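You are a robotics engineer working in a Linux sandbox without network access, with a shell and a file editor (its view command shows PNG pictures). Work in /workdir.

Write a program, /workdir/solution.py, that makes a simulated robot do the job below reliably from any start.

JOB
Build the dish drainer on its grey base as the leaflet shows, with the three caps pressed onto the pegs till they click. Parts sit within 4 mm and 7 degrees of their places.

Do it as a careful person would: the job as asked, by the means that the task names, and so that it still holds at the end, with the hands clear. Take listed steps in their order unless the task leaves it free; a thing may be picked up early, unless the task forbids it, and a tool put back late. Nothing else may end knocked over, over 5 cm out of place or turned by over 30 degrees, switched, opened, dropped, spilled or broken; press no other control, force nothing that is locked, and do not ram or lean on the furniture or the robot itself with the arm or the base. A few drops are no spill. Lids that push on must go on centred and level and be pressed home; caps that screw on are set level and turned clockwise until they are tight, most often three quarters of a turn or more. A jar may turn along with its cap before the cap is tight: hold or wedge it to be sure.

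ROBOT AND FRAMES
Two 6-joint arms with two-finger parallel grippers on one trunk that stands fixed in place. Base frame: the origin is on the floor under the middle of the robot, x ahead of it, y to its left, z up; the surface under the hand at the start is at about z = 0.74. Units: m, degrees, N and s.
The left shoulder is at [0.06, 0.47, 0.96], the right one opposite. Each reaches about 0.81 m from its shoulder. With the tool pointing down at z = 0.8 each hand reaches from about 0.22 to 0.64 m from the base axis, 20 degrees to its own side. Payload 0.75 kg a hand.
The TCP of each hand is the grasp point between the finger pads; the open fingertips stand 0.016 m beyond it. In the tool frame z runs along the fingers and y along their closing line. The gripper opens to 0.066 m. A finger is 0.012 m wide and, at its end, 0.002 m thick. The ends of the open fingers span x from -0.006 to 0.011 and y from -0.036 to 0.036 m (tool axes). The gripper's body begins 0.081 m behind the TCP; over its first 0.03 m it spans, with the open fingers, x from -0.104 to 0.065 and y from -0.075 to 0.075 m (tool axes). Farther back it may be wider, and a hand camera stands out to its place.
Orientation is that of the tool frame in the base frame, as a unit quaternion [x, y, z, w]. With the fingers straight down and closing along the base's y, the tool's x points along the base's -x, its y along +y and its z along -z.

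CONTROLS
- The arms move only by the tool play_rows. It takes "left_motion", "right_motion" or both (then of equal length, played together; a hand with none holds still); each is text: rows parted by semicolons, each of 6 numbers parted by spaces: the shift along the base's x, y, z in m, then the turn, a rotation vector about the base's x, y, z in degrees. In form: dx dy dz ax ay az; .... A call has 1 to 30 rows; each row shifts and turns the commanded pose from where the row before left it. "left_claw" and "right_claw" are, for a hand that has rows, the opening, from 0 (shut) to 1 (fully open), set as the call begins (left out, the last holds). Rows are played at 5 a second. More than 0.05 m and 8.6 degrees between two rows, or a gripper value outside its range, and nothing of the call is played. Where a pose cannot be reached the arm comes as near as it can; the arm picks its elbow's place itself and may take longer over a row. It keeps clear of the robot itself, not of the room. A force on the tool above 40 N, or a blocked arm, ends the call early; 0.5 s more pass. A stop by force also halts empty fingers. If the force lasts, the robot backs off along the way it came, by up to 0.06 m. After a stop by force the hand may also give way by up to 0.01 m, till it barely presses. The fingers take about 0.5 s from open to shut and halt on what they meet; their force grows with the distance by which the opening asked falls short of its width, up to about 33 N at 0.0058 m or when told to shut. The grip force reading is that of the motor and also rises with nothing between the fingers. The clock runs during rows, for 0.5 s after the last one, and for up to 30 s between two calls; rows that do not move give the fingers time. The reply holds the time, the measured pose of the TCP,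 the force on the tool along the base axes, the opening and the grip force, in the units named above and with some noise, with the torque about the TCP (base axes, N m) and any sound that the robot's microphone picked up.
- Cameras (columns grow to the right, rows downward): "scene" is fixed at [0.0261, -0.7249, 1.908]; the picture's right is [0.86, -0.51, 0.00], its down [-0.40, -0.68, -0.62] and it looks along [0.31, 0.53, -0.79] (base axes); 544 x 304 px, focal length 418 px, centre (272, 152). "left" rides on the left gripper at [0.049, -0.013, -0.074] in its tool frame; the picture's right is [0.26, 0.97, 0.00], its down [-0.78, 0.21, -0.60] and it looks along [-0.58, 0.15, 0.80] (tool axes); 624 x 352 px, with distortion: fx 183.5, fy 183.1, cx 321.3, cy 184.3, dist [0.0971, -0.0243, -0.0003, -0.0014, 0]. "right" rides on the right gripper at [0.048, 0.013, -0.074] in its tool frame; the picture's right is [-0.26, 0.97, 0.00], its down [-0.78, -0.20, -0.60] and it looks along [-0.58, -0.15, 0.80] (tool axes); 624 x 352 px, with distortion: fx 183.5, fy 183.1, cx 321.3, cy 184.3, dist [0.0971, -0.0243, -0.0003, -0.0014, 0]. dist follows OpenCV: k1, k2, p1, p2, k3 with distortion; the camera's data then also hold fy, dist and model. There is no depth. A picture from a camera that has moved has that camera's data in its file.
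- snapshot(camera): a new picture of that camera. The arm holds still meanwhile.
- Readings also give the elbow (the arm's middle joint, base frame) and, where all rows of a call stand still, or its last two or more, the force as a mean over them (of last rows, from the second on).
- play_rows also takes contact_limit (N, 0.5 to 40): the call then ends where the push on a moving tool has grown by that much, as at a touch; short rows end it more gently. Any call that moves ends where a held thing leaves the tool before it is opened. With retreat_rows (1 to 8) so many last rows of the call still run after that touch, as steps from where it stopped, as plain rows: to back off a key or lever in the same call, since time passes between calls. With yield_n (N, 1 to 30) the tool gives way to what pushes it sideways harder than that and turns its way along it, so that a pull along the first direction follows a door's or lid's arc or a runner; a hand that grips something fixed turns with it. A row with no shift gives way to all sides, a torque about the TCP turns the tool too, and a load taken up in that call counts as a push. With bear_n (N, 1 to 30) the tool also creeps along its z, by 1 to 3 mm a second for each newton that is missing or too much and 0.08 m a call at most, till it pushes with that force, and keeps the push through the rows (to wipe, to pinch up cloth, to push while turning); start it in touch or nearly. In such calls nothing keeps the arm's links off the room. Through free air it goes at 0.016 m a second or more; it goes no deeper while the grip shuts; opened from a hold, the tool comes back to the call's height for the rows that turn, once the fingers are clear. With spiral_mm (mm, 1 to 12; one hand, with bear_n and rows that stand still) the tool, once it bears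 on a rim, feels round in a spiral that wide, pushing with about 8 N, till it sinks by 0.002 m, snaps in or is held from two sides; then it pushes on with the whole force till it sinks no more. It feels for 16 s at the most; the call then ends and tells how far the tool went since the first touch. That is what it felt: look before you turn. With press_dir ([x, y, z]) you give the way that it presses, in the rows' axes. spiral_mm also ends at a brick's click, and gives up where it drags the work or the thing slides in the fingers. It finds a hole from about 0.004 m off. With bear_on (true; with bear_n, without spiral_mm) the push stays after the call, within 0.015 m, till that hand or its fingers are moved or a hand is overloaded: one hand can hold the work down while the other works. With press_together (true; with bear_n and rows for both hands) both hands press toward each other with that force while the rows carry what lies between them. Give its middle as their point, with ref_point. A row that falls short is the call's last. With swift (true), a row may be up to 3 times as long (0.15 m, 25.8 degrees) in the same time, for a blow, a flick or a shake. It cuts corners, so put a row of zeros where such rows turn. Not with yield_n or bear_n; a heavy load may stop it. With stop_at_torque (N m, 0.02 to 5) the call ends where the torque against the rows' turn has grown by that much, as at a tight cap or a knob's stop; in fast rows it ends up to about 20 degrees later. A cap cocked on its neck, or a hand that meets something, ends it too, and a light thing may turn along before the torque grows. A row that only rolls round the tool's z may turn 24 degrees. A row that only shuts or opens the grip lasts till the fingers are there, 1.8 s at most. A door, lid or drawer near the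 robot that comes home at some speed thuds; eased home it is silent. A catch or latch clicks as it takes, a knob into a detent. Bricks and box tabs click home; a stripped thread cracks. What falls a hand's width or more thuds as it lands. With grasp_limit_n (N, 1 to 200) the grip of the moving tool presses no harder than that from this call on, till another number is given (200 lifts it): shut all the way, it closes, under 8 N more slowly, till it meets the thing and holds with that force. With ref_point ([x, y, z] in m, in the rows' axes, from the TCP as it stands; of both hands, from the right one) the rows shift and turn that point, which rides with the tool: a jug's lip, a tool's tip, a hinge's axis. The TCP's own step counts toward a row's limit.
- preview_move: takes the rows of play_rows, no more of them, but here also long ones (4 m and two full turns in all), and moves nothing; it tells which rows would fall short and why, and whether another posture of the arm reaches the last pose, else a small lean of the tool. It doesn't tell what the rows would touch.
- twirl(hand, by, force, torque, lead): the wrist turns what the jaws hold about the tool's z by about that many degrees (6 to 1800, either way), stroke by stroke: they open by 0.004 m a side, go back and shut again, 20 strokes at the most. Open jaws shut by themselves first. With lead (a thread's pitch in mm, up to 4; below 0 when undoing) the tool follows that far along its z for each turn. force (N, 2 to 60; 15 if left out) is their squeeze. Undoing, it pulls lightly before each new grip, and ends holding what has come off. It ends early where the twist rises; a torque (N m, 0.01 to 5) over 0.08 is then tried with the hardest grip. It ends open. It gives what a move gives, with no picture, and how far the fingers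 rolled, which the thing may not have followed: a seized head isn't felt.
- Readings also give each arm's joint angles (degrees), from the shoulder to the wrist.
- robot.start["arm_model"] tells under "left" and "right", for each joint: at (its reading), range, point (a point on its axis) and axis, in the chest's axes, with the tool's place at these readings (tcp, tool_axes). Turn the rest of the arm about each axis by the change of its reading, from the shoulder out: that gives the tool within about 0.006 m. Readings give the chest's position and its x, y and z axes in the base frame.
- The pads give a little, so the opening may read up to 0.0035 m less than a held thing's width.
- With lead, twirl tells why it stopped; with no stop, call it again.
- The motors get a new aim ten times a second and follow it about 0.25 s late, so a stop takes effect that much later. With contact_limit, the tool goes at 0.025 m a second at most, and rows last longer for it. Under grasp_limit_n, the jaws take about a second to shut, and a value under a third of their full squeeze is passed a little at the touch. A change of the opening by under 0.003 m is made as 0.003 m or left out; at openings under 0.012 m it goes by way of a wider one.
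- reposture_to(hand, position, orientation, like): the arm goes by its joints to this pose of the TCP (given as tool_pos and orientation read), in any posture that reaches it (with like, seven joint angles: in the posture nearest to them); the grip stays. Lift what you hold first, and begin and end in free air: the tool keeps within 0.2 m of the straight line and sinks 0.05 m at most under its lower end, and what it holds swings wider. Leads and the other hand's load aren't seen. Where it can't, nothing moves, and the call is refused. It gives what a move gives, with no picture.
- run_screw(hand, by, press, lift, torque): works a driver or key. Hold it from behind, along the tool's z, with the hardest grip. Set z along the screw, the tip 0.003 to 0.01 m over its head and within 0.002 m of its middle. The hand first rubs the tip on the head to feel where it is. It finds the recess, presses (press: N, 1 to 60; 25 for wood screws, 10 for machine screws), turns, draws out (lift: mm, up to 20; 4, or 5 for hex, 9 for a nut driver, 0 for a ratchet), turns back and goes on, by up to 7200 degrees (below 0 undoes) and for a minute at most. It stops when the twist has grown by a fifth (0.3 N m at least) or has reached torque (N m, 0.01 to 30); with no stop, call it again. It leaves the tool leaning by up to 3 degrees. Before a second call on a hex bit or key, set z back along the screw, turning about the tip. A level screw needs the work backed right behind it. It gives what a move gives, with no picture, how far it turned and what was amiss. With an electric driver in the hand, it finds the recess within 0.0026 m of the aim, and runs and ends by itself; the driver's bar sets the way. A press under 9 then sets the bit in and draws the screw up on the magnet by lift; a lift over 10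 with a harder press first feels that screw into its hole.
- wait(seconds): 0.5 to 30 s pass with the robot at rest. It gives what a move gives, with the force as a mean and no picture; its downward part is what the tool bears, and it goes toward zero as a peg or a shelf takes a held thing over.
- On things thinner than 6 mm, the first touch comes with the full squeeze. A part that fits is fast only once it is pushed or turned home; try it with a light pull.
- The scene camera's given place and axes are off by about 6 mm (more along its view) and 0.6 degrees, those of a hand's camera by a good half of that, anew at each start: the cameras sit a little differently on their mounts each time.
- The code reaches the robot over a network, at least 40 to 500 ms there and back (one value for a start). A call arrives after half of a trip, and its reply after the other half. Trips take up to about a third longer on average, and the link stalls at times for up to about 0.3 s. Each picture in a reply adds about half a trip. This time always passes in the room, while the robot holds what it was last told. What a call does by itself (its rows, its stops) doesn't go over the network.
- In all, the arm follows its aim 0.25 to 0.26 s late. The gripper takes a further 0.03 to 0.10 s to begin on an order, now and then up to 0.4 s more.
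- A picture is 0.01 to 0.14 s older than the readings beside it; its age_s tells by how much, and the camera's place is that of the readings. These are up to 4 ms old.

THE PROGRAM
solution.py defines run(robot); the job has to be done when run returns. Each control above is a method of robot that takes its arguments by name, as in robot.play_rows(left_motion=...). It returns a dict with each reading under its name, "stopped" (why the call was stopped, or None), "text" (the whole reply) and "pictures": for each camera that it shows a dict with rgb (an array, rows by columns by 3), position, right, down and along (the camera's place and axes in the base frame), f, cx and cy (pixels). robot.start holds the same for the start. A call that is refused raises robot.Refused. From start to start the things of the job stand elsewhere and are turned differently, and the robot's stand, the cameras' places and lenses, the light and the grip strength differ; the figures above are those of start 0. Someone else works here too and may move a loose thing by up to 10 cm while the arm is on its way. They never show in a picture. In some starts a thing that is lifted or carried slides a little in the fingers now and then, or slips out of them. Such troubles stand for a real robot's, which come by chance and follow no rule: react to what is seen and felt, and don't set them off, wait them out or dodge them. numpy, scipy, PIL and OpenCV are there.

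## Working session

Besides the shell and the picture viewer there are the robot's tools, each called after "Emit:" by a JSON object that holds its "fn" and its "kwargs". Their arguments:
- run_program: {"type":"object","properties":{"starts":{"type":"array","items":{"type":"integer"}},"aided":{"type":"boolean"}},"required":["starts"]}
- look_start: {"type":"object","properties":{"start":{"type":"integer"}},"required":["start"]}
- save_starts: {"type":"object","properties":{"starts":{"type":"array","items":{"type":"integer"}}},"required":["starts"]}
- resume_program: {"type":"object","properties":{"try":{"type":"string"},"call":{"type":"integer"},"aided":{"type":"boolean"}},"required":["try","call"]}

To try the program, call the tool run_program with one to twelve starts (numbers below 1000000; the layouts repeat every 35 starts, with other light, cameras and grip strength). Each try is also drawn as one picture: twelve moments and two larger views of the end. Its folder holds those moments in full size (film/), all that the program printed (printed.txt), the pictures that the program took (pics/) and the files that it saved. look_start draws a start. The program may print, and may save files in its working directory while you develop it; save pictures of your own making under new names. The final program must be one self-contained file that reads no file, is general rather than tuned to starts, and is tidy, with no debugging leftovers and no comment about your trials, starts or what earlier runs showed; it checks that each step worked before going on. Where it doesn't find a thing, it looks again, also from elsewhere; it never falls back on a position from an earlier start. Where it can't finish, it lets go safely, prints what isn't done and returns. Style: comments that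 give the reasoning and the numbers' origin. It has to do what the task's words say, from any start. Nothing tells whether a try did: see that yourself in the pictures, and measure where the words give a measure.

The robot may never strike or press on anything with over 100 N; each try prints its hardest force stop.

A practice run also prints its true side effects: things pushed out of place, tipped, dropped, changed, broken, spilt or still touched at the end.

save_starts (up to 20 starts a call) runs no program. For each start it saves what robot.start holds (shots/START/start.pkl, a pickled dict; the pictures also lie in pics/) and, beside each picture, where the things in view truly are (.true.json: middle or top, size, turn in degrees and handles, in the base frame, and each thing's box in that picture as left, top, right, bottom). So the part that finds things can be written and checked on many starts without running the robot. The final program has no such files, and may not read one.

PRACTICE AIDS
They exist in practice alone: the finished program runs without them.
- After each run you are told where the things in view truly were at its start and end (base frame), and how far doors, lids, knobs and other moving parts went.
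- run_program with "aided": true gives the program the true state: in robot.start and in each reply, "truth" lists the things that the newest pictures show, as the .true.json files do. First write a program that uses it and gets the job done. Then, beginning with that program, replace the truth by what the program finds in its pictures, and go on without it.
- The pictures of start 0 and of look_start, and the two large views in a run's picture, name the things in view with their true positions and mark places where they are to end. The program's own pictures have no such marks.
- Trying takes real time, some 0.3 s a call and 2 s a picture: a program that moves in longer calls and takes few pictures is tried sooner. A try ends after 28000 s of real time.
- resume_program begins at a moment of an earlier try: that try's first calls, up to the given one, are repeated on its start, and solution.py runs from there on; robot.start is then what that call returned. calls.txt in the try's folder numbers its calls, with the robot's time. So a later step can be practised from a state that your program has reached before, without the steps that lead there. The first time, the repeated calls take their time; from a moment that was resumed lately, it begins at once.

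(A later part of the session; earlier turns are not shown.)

```bash
cd /workdir; wc -l src/*.py dev/*.py; ls runs | tail -20
```

```text
    80 src/a_geom.py
   216 src/b_shapes.py
    91 src/c_picture.py
   185 src/d_fit.py
    61 src/e_kin.py
   343 src/f_world.py
   154 src/g_arm.py
   154 src/h_find.py
   157 src/i_plan.py
   189 src/j_scene.py
   207 src/k_moves.py
   521 src/m_job.py
     6 dev/build.py
    12 dev/e1.py
    20 dev/e2.py
     3 dev/ed.py
    87 dev/harness.py
     3 dev/lay.py
     1 dev/main.py
    39 dev/replay.py
    84 dev/x.py
  2613 total
029_start33
029_start34
029_start6
029_start8
030_start22
030_start3
030_start8
031_start3
032_start35
032_start36
032_start37
032_start38
032_start39
032_start40
032_start41
032_start42
032_start43
032_start44
032_start45
032_start46
```

```bash
cd /workdir; cat src/m_job.py
```

```text
# ----------------------------------------------------------------------------
# The job
# ----------------------------------------------------------------------------
class Trouble(Exception):
    """A step did not work; the job goes on from what is known now."""


class GiveUp(Exception):
    """There is nothing left to try."""


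def absent(shown, fitting, pixels, coloured):
    """Whether a thing's edges and its colour together say that it is not there."""
    return shown > 6 and fitting < 0.35 and coloured < 0.7 or pixels > 150 and coloured < 0.35 and (shown < 6 or fitting < 0.6)


def between_fingers(arm, body):
    """The pads give by up to 3.5 mm."""
    return -0.0055 < arm.gap - KINDS[body.kind].width < 0.004


class Job:
    def __init__(self, robot):
        self.scene = Scene()
        self.arms = self.scene.hands = {name: Arm(self.scene, name, robot) for name in HANDS}
        self.load = dict.fromkeys(self.arms.values())
        self.sweeps, self.tray_set = 0, False

    # ---- getting about ----
    def travel(self, arm, T, margin=0.022):
        for other in self.arms.values():
            if other is not arm:
                self.park(other)
        self.fly(arm, T, margin)

    def fly(self, arm, T, margin=0.022):
        """Up, across at the lowest height that clears everything, and down."""
        A, body = arm.tool_at(arm.q), self.load[arm]
        obstacles = self.scene.obstacles(body)
        hull = None if body is None else load_hull(body.shape, body.T)
        gap = arm.claw * FULL_GAP if body is None else arm.gap
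        # Tall things that are lost are most likely still standing near by.
        lowest = max(min(A[2, 3], T[2, 3]), 0.9 if self.scene.missing() else 0)
        for z in np.arange(lowest, max(lowest + 0.001, 1.09), 0.015):
            top = [arm.pull_in(shift(0, 0, max(z - P[2, 3], 0)) @ P) for P in (A, T)]
            path = arm.across(*top)
            if obstacles.clearance(top[:1] + path, gap, hull) > margin:
                break
        if z > A[2, 3] + 0.002:
            arm.climb(A, z)
        arm.through(path)
        if z > T[2, 3] + 0.002:
            arm.climb(T, T[2, 3], z)

    def park(self, arm):
        T = pose(pointing(), SHOULDER[arm.name] * (1, 1.1, 1) + (0.2, 0, 0.07))
        if arm.miss(T) > 0.05:
            self.fly(arm, T, 0.04)

    def view(self, arm, target, yaw, distance=0.36):
        """Takes a picture with the target 8 degrees ahead of the fingers' line, the middle of what they leave free."""
        target = np.array([target[0], target[1], TABLE_Z])
        outward = unit((target - SHOULDER[arm.name]) * (1, 1, 0))
        for lean in sorted(range(-24, 41, 4), key=lambda lean: abs(lean - 1)):
            R = rot(np.cross(outward, UP) * lean * DEG) @ pointing(yaw)
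            T = pose(R, target - R @ (arm.camera.T[:3, 3] + distance * unit(np.array([-0.15, 0, 1]))))
            if np.isfinite(strain(arm.name, T)):
                break
        else:
            T = arm.pull_in(pose(rot(np.cross(outward, UP) * 25 * DEG) @ pointing(yaw), target - 0.12 * outward + 0.27 * UP))
        body = self.load[arm]
        hull = None if body is None else load_hull(body.shape, body.T)
        obstacles = self.scene.obstacles(body)
        for _ in range(8):
            if obstacles.clearance([T], arm.gap, hull) > 0.03:
                break
            T = arm.pull_in(shift(0, 0, 0.015) @ T)
        self.travel(arm, T, 0.03)
        return arm.look()

    # ---- seeing ----
    def sweep(self):
        """Sideways views each cover a strip across the table, forward ones a strip along it.
        Each further sweep looks from other places."""
        scene, pictures = self.scene, []
        middle = scene.tray.T[:2, 3] if scene.tray.T[0, 3] else np.array([0.47, 0.05])
        off = 0.06 * np.sqrt(self.sweeps) * heading(2.4 * self.sweeps + 0.8)[:2]
        self.sweeps += 1
        for arm, side in zip(self.arms.values(), (1, -1)):
            if self.load[arm] is None and any(self.load.values()):
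                continue
            for ahead, aside, yaw in ((0, 0, -80), (0, 0.05, -25), (-0.15, 0.14, -10), (0, 0.29, -80), (0, 0.52, -70), (0.03, 0.38, 0)):
                pictures.append(self.view(arm, middle + off + (ahead, side * aside), side * yaw))
                if len(pictures) == 1 and scene.tray not in scene.bodies:
                    score, T = find(scene, pictures, "tray", AREA, count=1)[0]
                    middle = T[:2, 3] if score > 0.6 else middle
        return pictures

    def survey(self):
        """Finds the parts and the arms' errors together."""
        scene, pictures = self.scene, []
        for arm in self.arms.values():
            self.park(arm)
        fresh = scene.save()
        for _ in range(3):
            pictures = pictures[-12:] + self.sweep()
            scene.restore(fresh)
            for arm in self.arms.values():
                share = scene.fit_mount(arm, [picture for picture in pictures if picture.hand is arm])
                log("mount %.2f" % share)  #dev
            for picture in pictures:
                scene.pose_hands(picture)
                scene.prepare(picture)
            before = scene.save()
            align(scene, pictures, Plane((0.15, -0.7), (0.8, 0.8), 0.007))
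            scene.find_parts(pictures)
            scene.refit(pictures, before, scene.prior)
            if not scene.missing():
                return scene.bound_table()
        raise Trouble("not found: " + ", ".join(body.kind for body in scene.missing()))

    def take_in(self, picture, body=None):
        """Fits what is near, but for things that are not where they were. Returns what shows of each."""
        scene = self.scene
        scene.pose_hands(picture)
        eye = picture.hand.camera.place()
        near = [one for one in scene.bodies if np.linalg.norm(one.place() - eye) < eye[2] - TABLE_Z + 0.17 + 0.7 * one.shape.high.max()]
        saved = scene.save()
        fits = scene.fit([picture], near, scan=True)
        colours = scene.support(picture)
        odd = [one for one in near if absent(*fits[one], *colours[one])]
        note_view(self, picture.hand, picture, saved, fits, colours, odd, [body] if body else [])  #dev
        if odd:
            scene.restore(saved)
            fits.update(scene.fit([picture], [one for one in near if one not in odd], scan=True))
        for one in near:
            one.doubts = one.doubts + 1 if one in odd else one.doubts * (colours[one][0] < 150)
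        return {one: (*fits.get(one, (0, 0)), *colours[one]) for one in scene.bodies}

    def see(self, arm, body, *needed):
        """Takes a picture. The body is also tried farther from where it was: it may have slid in the fingers.
        It and the other needed things have to be there. Returns the picture."""
        scene, picture = self.scene, arm.look()
        seen, held = self.take_in(picture, body), body is self.load[arm]
        for measure in (6, 18) if held else (1,):
            saved, before = scene.save(), body.world()
            if held:
                self.slacken(body, measure)
            else:
                scene.loosen(body, level(8, 5) if abs(before[2, 3] - TABLE_Z) < 0.002 else sigma(3, 3, 4, 4, 4, 3))
            wide = scene.fit([picture], [body], scan=True)[body]
            if np.prod(wide) > 1.05 * np.prod(seen[body][:2]) + 3:
                log("   WIDE", np.round(wide, 2), (untwist(inv(saved[0][body][0]) @ body.T) * U).round(1))  #dev
                # So large a shift may be larger still, along a bar, or the fit may have taken the neighbour.
                moved = not held and np.linalg.norm(body.place() - before[:3, 3]) > 0.007
                seen[body] = (99, 0, 999, 0) if moved else (*wide, *scene.support(picture)[body])
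            else:
                scene.restore(saved)
            if not absent(*seen[body]):
                break
        for one in (*needed, body):
            if absent(*seen[one]):
                if one is not self.load[arm]:
                    scene.lose(one)
                raise Trouble("the %s is not where it was" % one.kind)
        body.doubts = 0
        return picture

    def search(self):
        """Looks for what is missing, first round where it was and then over the whole table."""
        scene = self.scene
        for body in scene.bodies:
            if body.doubts > 2 and body in scene.bodies and body not in self.load.values():
                scene.lose(body)
        for wide in (False, True, True):
            lost = [body for body in scene.missing() if body.parent is None]
            if not lost:
                return
            log("SEARCH", wide, *[(body.kind, body.place().round(3)) for body in lost])  #dev
            pictures = self.sweep() if wide else [picture for body in lost[:2] for picture in self.look_round(body.place())]
            for picture in pictures:
                self.take_in(picture)
            checkpoint(self, "search")  #dev
            for body in scene.find_parts(pictures):
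                scene.settle(body)
                log("  found", body.kind, body.place().round(3), scene.spot_of(body) is not None)  #dev
        if scene.missing():
            raise Trouble("not found: " + ", ".join(body.kind for body in scene.missing()))

    def look_round(self, place):
        """Four views from different sides, by the nearer hand or by the one that is at work."""
        arm = min(self.arms.values(), key=lambda arm: np.linalg.norm(place - SHOULDER[arm.name]) - (self.load[arm] is not None))
        azimuth = np.arctan2(*(place - SHOULDER[arm.name])[1::-1])
        return [self.view(arm, place + 0.05 * heading(azimuth + (aside * DEG)), azimuth / DEG + yaw, 0.29)
                for aside, yaw in ((180, 0), (-90, 55), (0, 0), (90, -55))]

    # ---- handling ----
    def opening(self, arm, body, hold):
        """As wide as the neighbours allow, up to 12 mm a side."""
        obstacles, width = self.scene.obstacles(body), KINDS[body.kind].width
        poses = [backed_off(arm.name, hold, way) for way in (0, 0.012, 0.025, 0.05)]
        gaps = np.minimum(width + np.array([0.024, 0.018, 0.013, 0.008]), FULL_GAP)
        return max(gaps, key=lambda gap: min(obstacles.clearance(poses, gap), (gap - width) / 2))

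    def approach(self, arm, body, G):
        for way in (0.06, 0.022, 0.0):
            T = backed_off(arm.name, body.world() @ G, way)
            if way > 0.05:
                self.travel(arm, T)
            else:
                arm.settle(T, 1.5 * MM)
            self.see(arm, body, *body.chain()[1:])
        if arm.miss(body.world() @ G) > 1.0 * MM:
            arm.settle(body.world() @ G, 1.0 * MM)

    def pick(self, arm, body, G):
        scene = self.scene
        log("PICK", arm.name, body.kind, body.place().round(3), describe(arm, body.world() @ G))  #dev
        arm.claw = self.opening(arm, body, body.world() @ G) / FULL_GAP
        self.approach(arm, body, G)
        claw = arm.claw
        arm.grip(0)
        log("  shut", arm.gap, (untwist(inv(arm.tool.T) @ body.world() @ G) * U).round(1))  #dev
        if not between_fingers(arm, body):
            arm.grip(claw * FULL_GAP)
            body.failures += 1
            scene.lose(body)
            raise Trouble("the %s is not between the fingers" % body.kind)
        # The pads centre the part and square it up, but for a hoop's roll about its sleeve.
        T = twist(untwist(inv(arm.tool.T) @ body.world() @ G) * (1, 0, 1, body.kind == "hoop", 1, 0)) @ inv(G)
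        scene.vacate(body)
        scene.put(body, T, sigma(0.7, 0.3, 0.7, 1.0 if body.kind in ("hoop", "cap") else 0.4, 1.5, 0.4), arm.tool, inv(T))
        self.load[arm] = body
        self.disturb(arm)
        A = arm.tool.T
        arm.through([shift(0, 0, up) @ A for up in np.linspace(0.004, 0.028, 7)])
        self.see_held(arm)

    def see_held(self, arm, *needed):
        if not between_fingers(arm, self.load[arm]):
            raise Trouble("the %s has slipped out" % self.load[arm].kind)
        return self.see(arm, self.load[arm], *needed)

    def disturb(self, arm):
        """Whatever stands near the fingers may have been nudged."""
        for body in self.scene.bodies:
            if body.parent is None and distance_to(body.shape, body.T, arm.tool.place()) < 0.03:
                self.scene.loosen(body, sigma(0.4, 0.4, 0, 0, 0, 0.15))

    def slacken(self, body, measure=1.0):
        """A held part may have turned or slid between the pads."""
        roll = 1.0 if body.kind in ("hoop", "cap") else 0.2
        self.scene.loosen(body, sigma(0.5, 0.15, 0.5, roll, 1.5, 0.2) * measure, axes=inv(body.T))

    def show(self, arm, body, picture, hover):
        """Steel mirrors wood, and pine is lost before pine: holds the part before a plain ground near by."""
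        scene, feet = self.scene, KINDS[body.kind].feet
        if scene.doubt(body, feet) < 0.5 * MM:
            return False
        obstacles, hull = scene.obstacles(body), load_hull(body.shape, body.T)
        ways = np.array([(*(radius * heading(angle))[:2], up) for radius, up in ((0.022, 0), (0.04, 0.01), (0.07, 0.03), (0.12, 0.09))
                         for angle in np.arange(10) * 36 * DEG])
        options = [(scene.doubt(body, feet, scene.foresee(picture, body, T)) + np.linalg.norm(way) / 700, T)
                   for way in ways for T in [shift(*way) @ hover]
                   if np.isfinite(strain(arm.name, T)) and obstacles.clearance([T], arm.gap, hull) > 0.008]
        shown = False
        for expected, T in sorted(options, key=lambda option: option[0])[:2]:
            if scene.doubt(body, feet) > max(0.5 * MM, 1.2 * expected):
                self.fly(arm, T, 0.008)
                self.see_held(arm)
                log("  show", (T - hover)[:3, 3].round(3), "%.2f %.2f" % (expected / MM, scene.doubt(body, feet) / MM))  #dev
                shown = True
        return shown

    def place(self, arm, body, spot):
        scene, kind = self.scene, spot.kind
        turn, dither = self.best_turn(arm, body, spot), np.eye(4)
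        needed = [seat.body for seat in spot.supports] + [spot.parent] * (spot.parent is not None)

        def aim(height):
            return arm.pull_in(shift(0, 0, height) @ spot.goal() @ dither @ turn @ inv(body.T), 0.012)

        def error():
            """The part's origin from its goal, in the base frame."""
            return body.place() - spot.goal()[:3, 3]

        def wide_of_aim():
            """How far the worse foot is from over its place."""
            return np.linalg.norm((apply(body.world(), kind.feet) - apply(spot.goal() @ dither @ turn, kind.feet))[:, :2], axis=1).max()

        log("PLACE", arm.name, body.kind, spot.goal()[:3, 3].round(3), describe(arm, aim(0)))  #dev
        self.travel(arm, arm.pull_in(aim(spot.entry + 0.03)))
        for attempt in range(9):
            self.slacken(body, 0.5 if attempt == 0 else 1.0)
            picture = self.see_held(arm, *needed)
            for _ in range(2):
                if spot.entry and self.show(arm, body, picture, aim(spot.entry + 0.02)):
                    self.fly(arm, aim(spot.entry + 0.022), 0.008)
                arm.line(aim(spot.entry + 0.013))
                doubt = scene.doubt(body, kind.feet)
                self.see_held(arm, *needed)
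                if scene.doubt(body, kind.feet) <= doubt:
                    break
            if not spot.entry:
                break
            # After three misses the aim itself may be off, so the tries wander outward on a sunflower's spiral.
            dither = shift(*0.7 * MM * np.sqrt(max(attempt - 2, 0)) * heading(2.4 * attempt))
            for again in range(4):
                if again:
                    arm.line(aim(spot.entry + 0.012))
                for height in (0.007, 0.003):
                    arm.line(aim(spot.entry + height))
                if wide_of_aim() < (0.9 + 0.25 * again) * MM:
                    break
            e0 = error(), wide_of_aim() / MM, again  #dev
            inside = False
            for depth in (0.004, 0.010):
                arm.line(aim(max(spot.entry - depth, -0.001)), 0.002, learn=False)
                log("  plunge", (e0[0] / MM).round(1), "%.1f %d" % e0[1:], (error() / MM).round(1), "F", arm.force, "sd", relative_spread(scene, arm, body, spot), arm.heard)  #dev
                inside = error()[2] < spot.entry - 0.55 * depth
                if not inside or body.kind == "cap":
                    break
            dither = np.eye(4)
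            if inside and self.push_home(arm, body, aim, error):
                break
            A = arm.tool.T
            arm.line(shift(0, 0, spot.entry + 0.008 - error()[2]) @ A, 0.004, learn=False)
            arm.line(aim(spot.entry + 0.025))
        else:
            spot.failures += 1
            raise Trouble("the %s does not go in" % body.kind)
        if not spot.entry:
            self.lower(arm, aim, error)
        self.release(arm, body, spot, turn)

    def lower(self, arm, aim, error):
        for over in (0.001, 0.003, 0.005):
            arm.line(aim(-over), 0.003, learn=False)
            log("  down", (error() / MM).round(1), "F", arm.force)  #dev
            if error()[2] < 0.8 * MM:
                break

    def push_home(self, arm, body, aim, error):
        """The hand also goes down where the part stands on the rim and slides in the fingers, so this is looked at."""
        if body.kind == "cap":
            return self.press(arm, aim, error)
        self.lower(arm, aim, error)
        self.slacken(body)
        self.see_held(arm)
        log("  home", (error() / MM).round(1))  #dev
        return error()[2] < 5 * MM

    def best_turn(self, arm, body, spot):
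        """The part may lie otherwise in the fingers than was planned."""
        site = Site(spot.kind, spot.goal(), self.scene.obstacles(body), spot.kind.care, grasps=inv(body.T)[None], margin=-0.002)
        turn = site.best_turn(HANDS.index(arm.name))
        if turn is None:
            spot.failures += 1
            raise Trouble("no room to set the %s as it is held" % body.kind)
        return turn

    def press(self, arm, aim, error):
        """A push bends the soft arm outward unless each joint is given its share of it beforehand."""
        off = np.zeros(3)
        for force in range(4, 37, 3):
            off[:2] -= 0.4 * error()[:2]
            T = shift(*off) @ aim(error()[2] - 1.5 * MM)
            arm.follow([arm.angles_for(T, arm.q)], 1, False, np.array([0, 0, -force, 0, 0, 0]))
            log("  press", force, (error() / MM).round(1), "F", arm.force, arm.heard)  #dev
            if "snap" in arm.heard:
                break
        clicked = "snap" in arm.heard
        arm.line(shift(0, 0, 0.001) @ arm.tool.T, learn=False)
        return clicked

    def release(self, arm, body, spot, turn):
        scene = self.scene
        arm.line(arm.tool.T, learn=False)
        hold = arm.tool.T
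        arm.grip(self.opening(arm, body, hold))
        self.load[arm] = None
        goal = spot.goal() @ turn
        scene.put(body, goal if spot.parent is None else inv(spot.parent.world()) @ goal, sigma(1.2, 1.2, 1.5, 1, 1, 1), spot.parent)
        self.disturb(arm)
        arm.through([backed_off(arm.name, hold, way) for way in (0.006, 0.014, 0.025, 0.04)])
        self.see(arm, body)
        log("  END", (untwist(inv(spot.goal() @ turn) @ body.world()) * U).round(1))  #dev
        scene.settle(body)
        body.failures = 0
        if spot.entry and spot.body is not body:
            spot.failures += 1
            raise Trouble("the %s is not home" % body.kind)

    def carry(self, body, legs):
        for hand, G, spot in legs:
            arm = self.arms[hand]
            self.pick(arm, body, G)
            self.place(arm, body, spot)

    def tow(self, way):
        scene, tray = self.scene, self.scene.tray
        _, hand, G = best_tow(scene, way)
        if hand is None:
            return
        arm = self.arms[hand]
        log("TOW", hand, way.round(3), describe(arm, tray.T @ G))  #dev
        arm.claw = 0.018 / FULL_GAP
        self.approach(arm, tray, G)
        arm.grip(0)
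        if not 0.001 < arm.gap < 0.006:
            raise Trouble("the tray's rim is not between the fingers")
        A = arm.tool.T
        try:
            for _ in range(2):
                arm.line(shift(*way) @ A, 0.008, learn=False)
        finally:
            scene.put(tray, shift(*(arm.tool.T - A)[:2, 3]) @ tray.T, level(3, 3), axes=flat(*G[:2, 3], 0))
        hold = arm.tool.T
        arm.grip(0.018)
        arm.through([backed_off(hand, hold, up) for up in (0.01, 0.025, 0.05, 0.08)])
        self.see(arm, tray)
        log("  tray at", tray.T[:2, 3].round(3), yaw_of(tray.T) / DEG)  #dev

    # ---- the steps ----
    def set_tray(self):
        scene = self.scene
        way, turn = plan_tray(scene)
        if turn:
            scene.turn_round(scene.tray)
        if way.any():
            for body in in_the_way(scene, way):
                leg = best_aside(scene, body, way)
                if leg is None:
                    body.failures += 1
                    raise Trouble("no room to put the %s aside" % body.kind)
                self.carry(body, [leg])
            self.tow(way)
        self.tray_set = True

    def build(self):
        for name, seats in self.scene.seats.items():
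            while any(seat.body is None for seat in seats):
                checkpoint(self, name)  #dev
                body, legs = next_route(self.scene, name)
                if not legs:
                    raise GiveUp("no way to the seat of a " + name)
                self.carry(body, legs)
                self.search()

    def inspect(self):
        """Each part has to show in its seat, in views from both sides."""
        scene = self.scene
        seated = [seat.body for seats in scene.seats.values() for seat in seats]
        views = [self.take_in(self.view(arm, scene.tray.place(), yaw, 0.33))
                 for arm, yaws in zip(self.arms.values(), ((-20, -80), (20, 80))) for yaw in yaws]
        for body in seated:
            pixels, coloured = np.array([view[body][2:] for view in views]).T
            if pixels.sum() > 60 and pixels @ coloured < 0.5 * pixels.sum():
                scene.lose(body)
        if scene.missing():
            raise Trouble("not in its seat: " + ", ".join(body.kind for body in scene.missing()))

    def recover(self):
        """Frees the hands, finds what is missing and puts down what is still held."""
        for arm, body in self.load.items():
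            if body is not None and not between_fingers(arm, body):
                self.scene.lose(body)
                self.load[arm] = body = None
            if arm.tool.T[2, 3] < 0.92:
                if body is None and arm.claw == 0:
                    arm.grip(arm.gap + 0.008)
                A = arm.tool.T
                arm.through([backed_off(arm.name, A, way) if body is None else arm.pull_in(shift(0, 0, way) @ A)
                             for way in (0.006, 0.014, 0.025, 0.04)])
        self.search()
        for arm, body in self.load.items():
            if body is not None:
                spot = best_stop(self.scene, arm.name, body)
                if spot is None:
                    raise GiveUp("no place for the " + body.kind)
                self.place(arm, body, spot)

    def work(self):
        if self.scene.table is None:
            self.survey()
            checkpoint(self, "survey")  #dev
        self.search()
        if not self.tray_set:
            self.set_tray()
        self.build()
        self.inspect()

    def run(self):
        for troubles in range(25):
            try:
                if troubles:
                    self.recover()
                self.work()
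                break
            except (Trouble, Stopped) as trouble:
                log("TROUBLE", trouble)  #dev
                print("Trouble:", trouble)
                checkpoint(self, "trouble")  #dev
                if str(trouble).startswith("not found"):
                    break
            except GiveUp as reason:
                log("GIVEUP", reason)  #dev
                print("Giving up:", reason)
                break
        for arm in self.arms.values():
            if self.load[arm] is None:
                self.park(arm)

    def resume(self):  #dev
        if getattr(self, "mark", "") in ("trouble", "search"):  #dev
            try: self.recover()  #dev
            except (Trouble, Stopped) as trouble:  #dev
                log("TROUBLE", trouble); self.recover()  #dev
        self.run()  #dev
```

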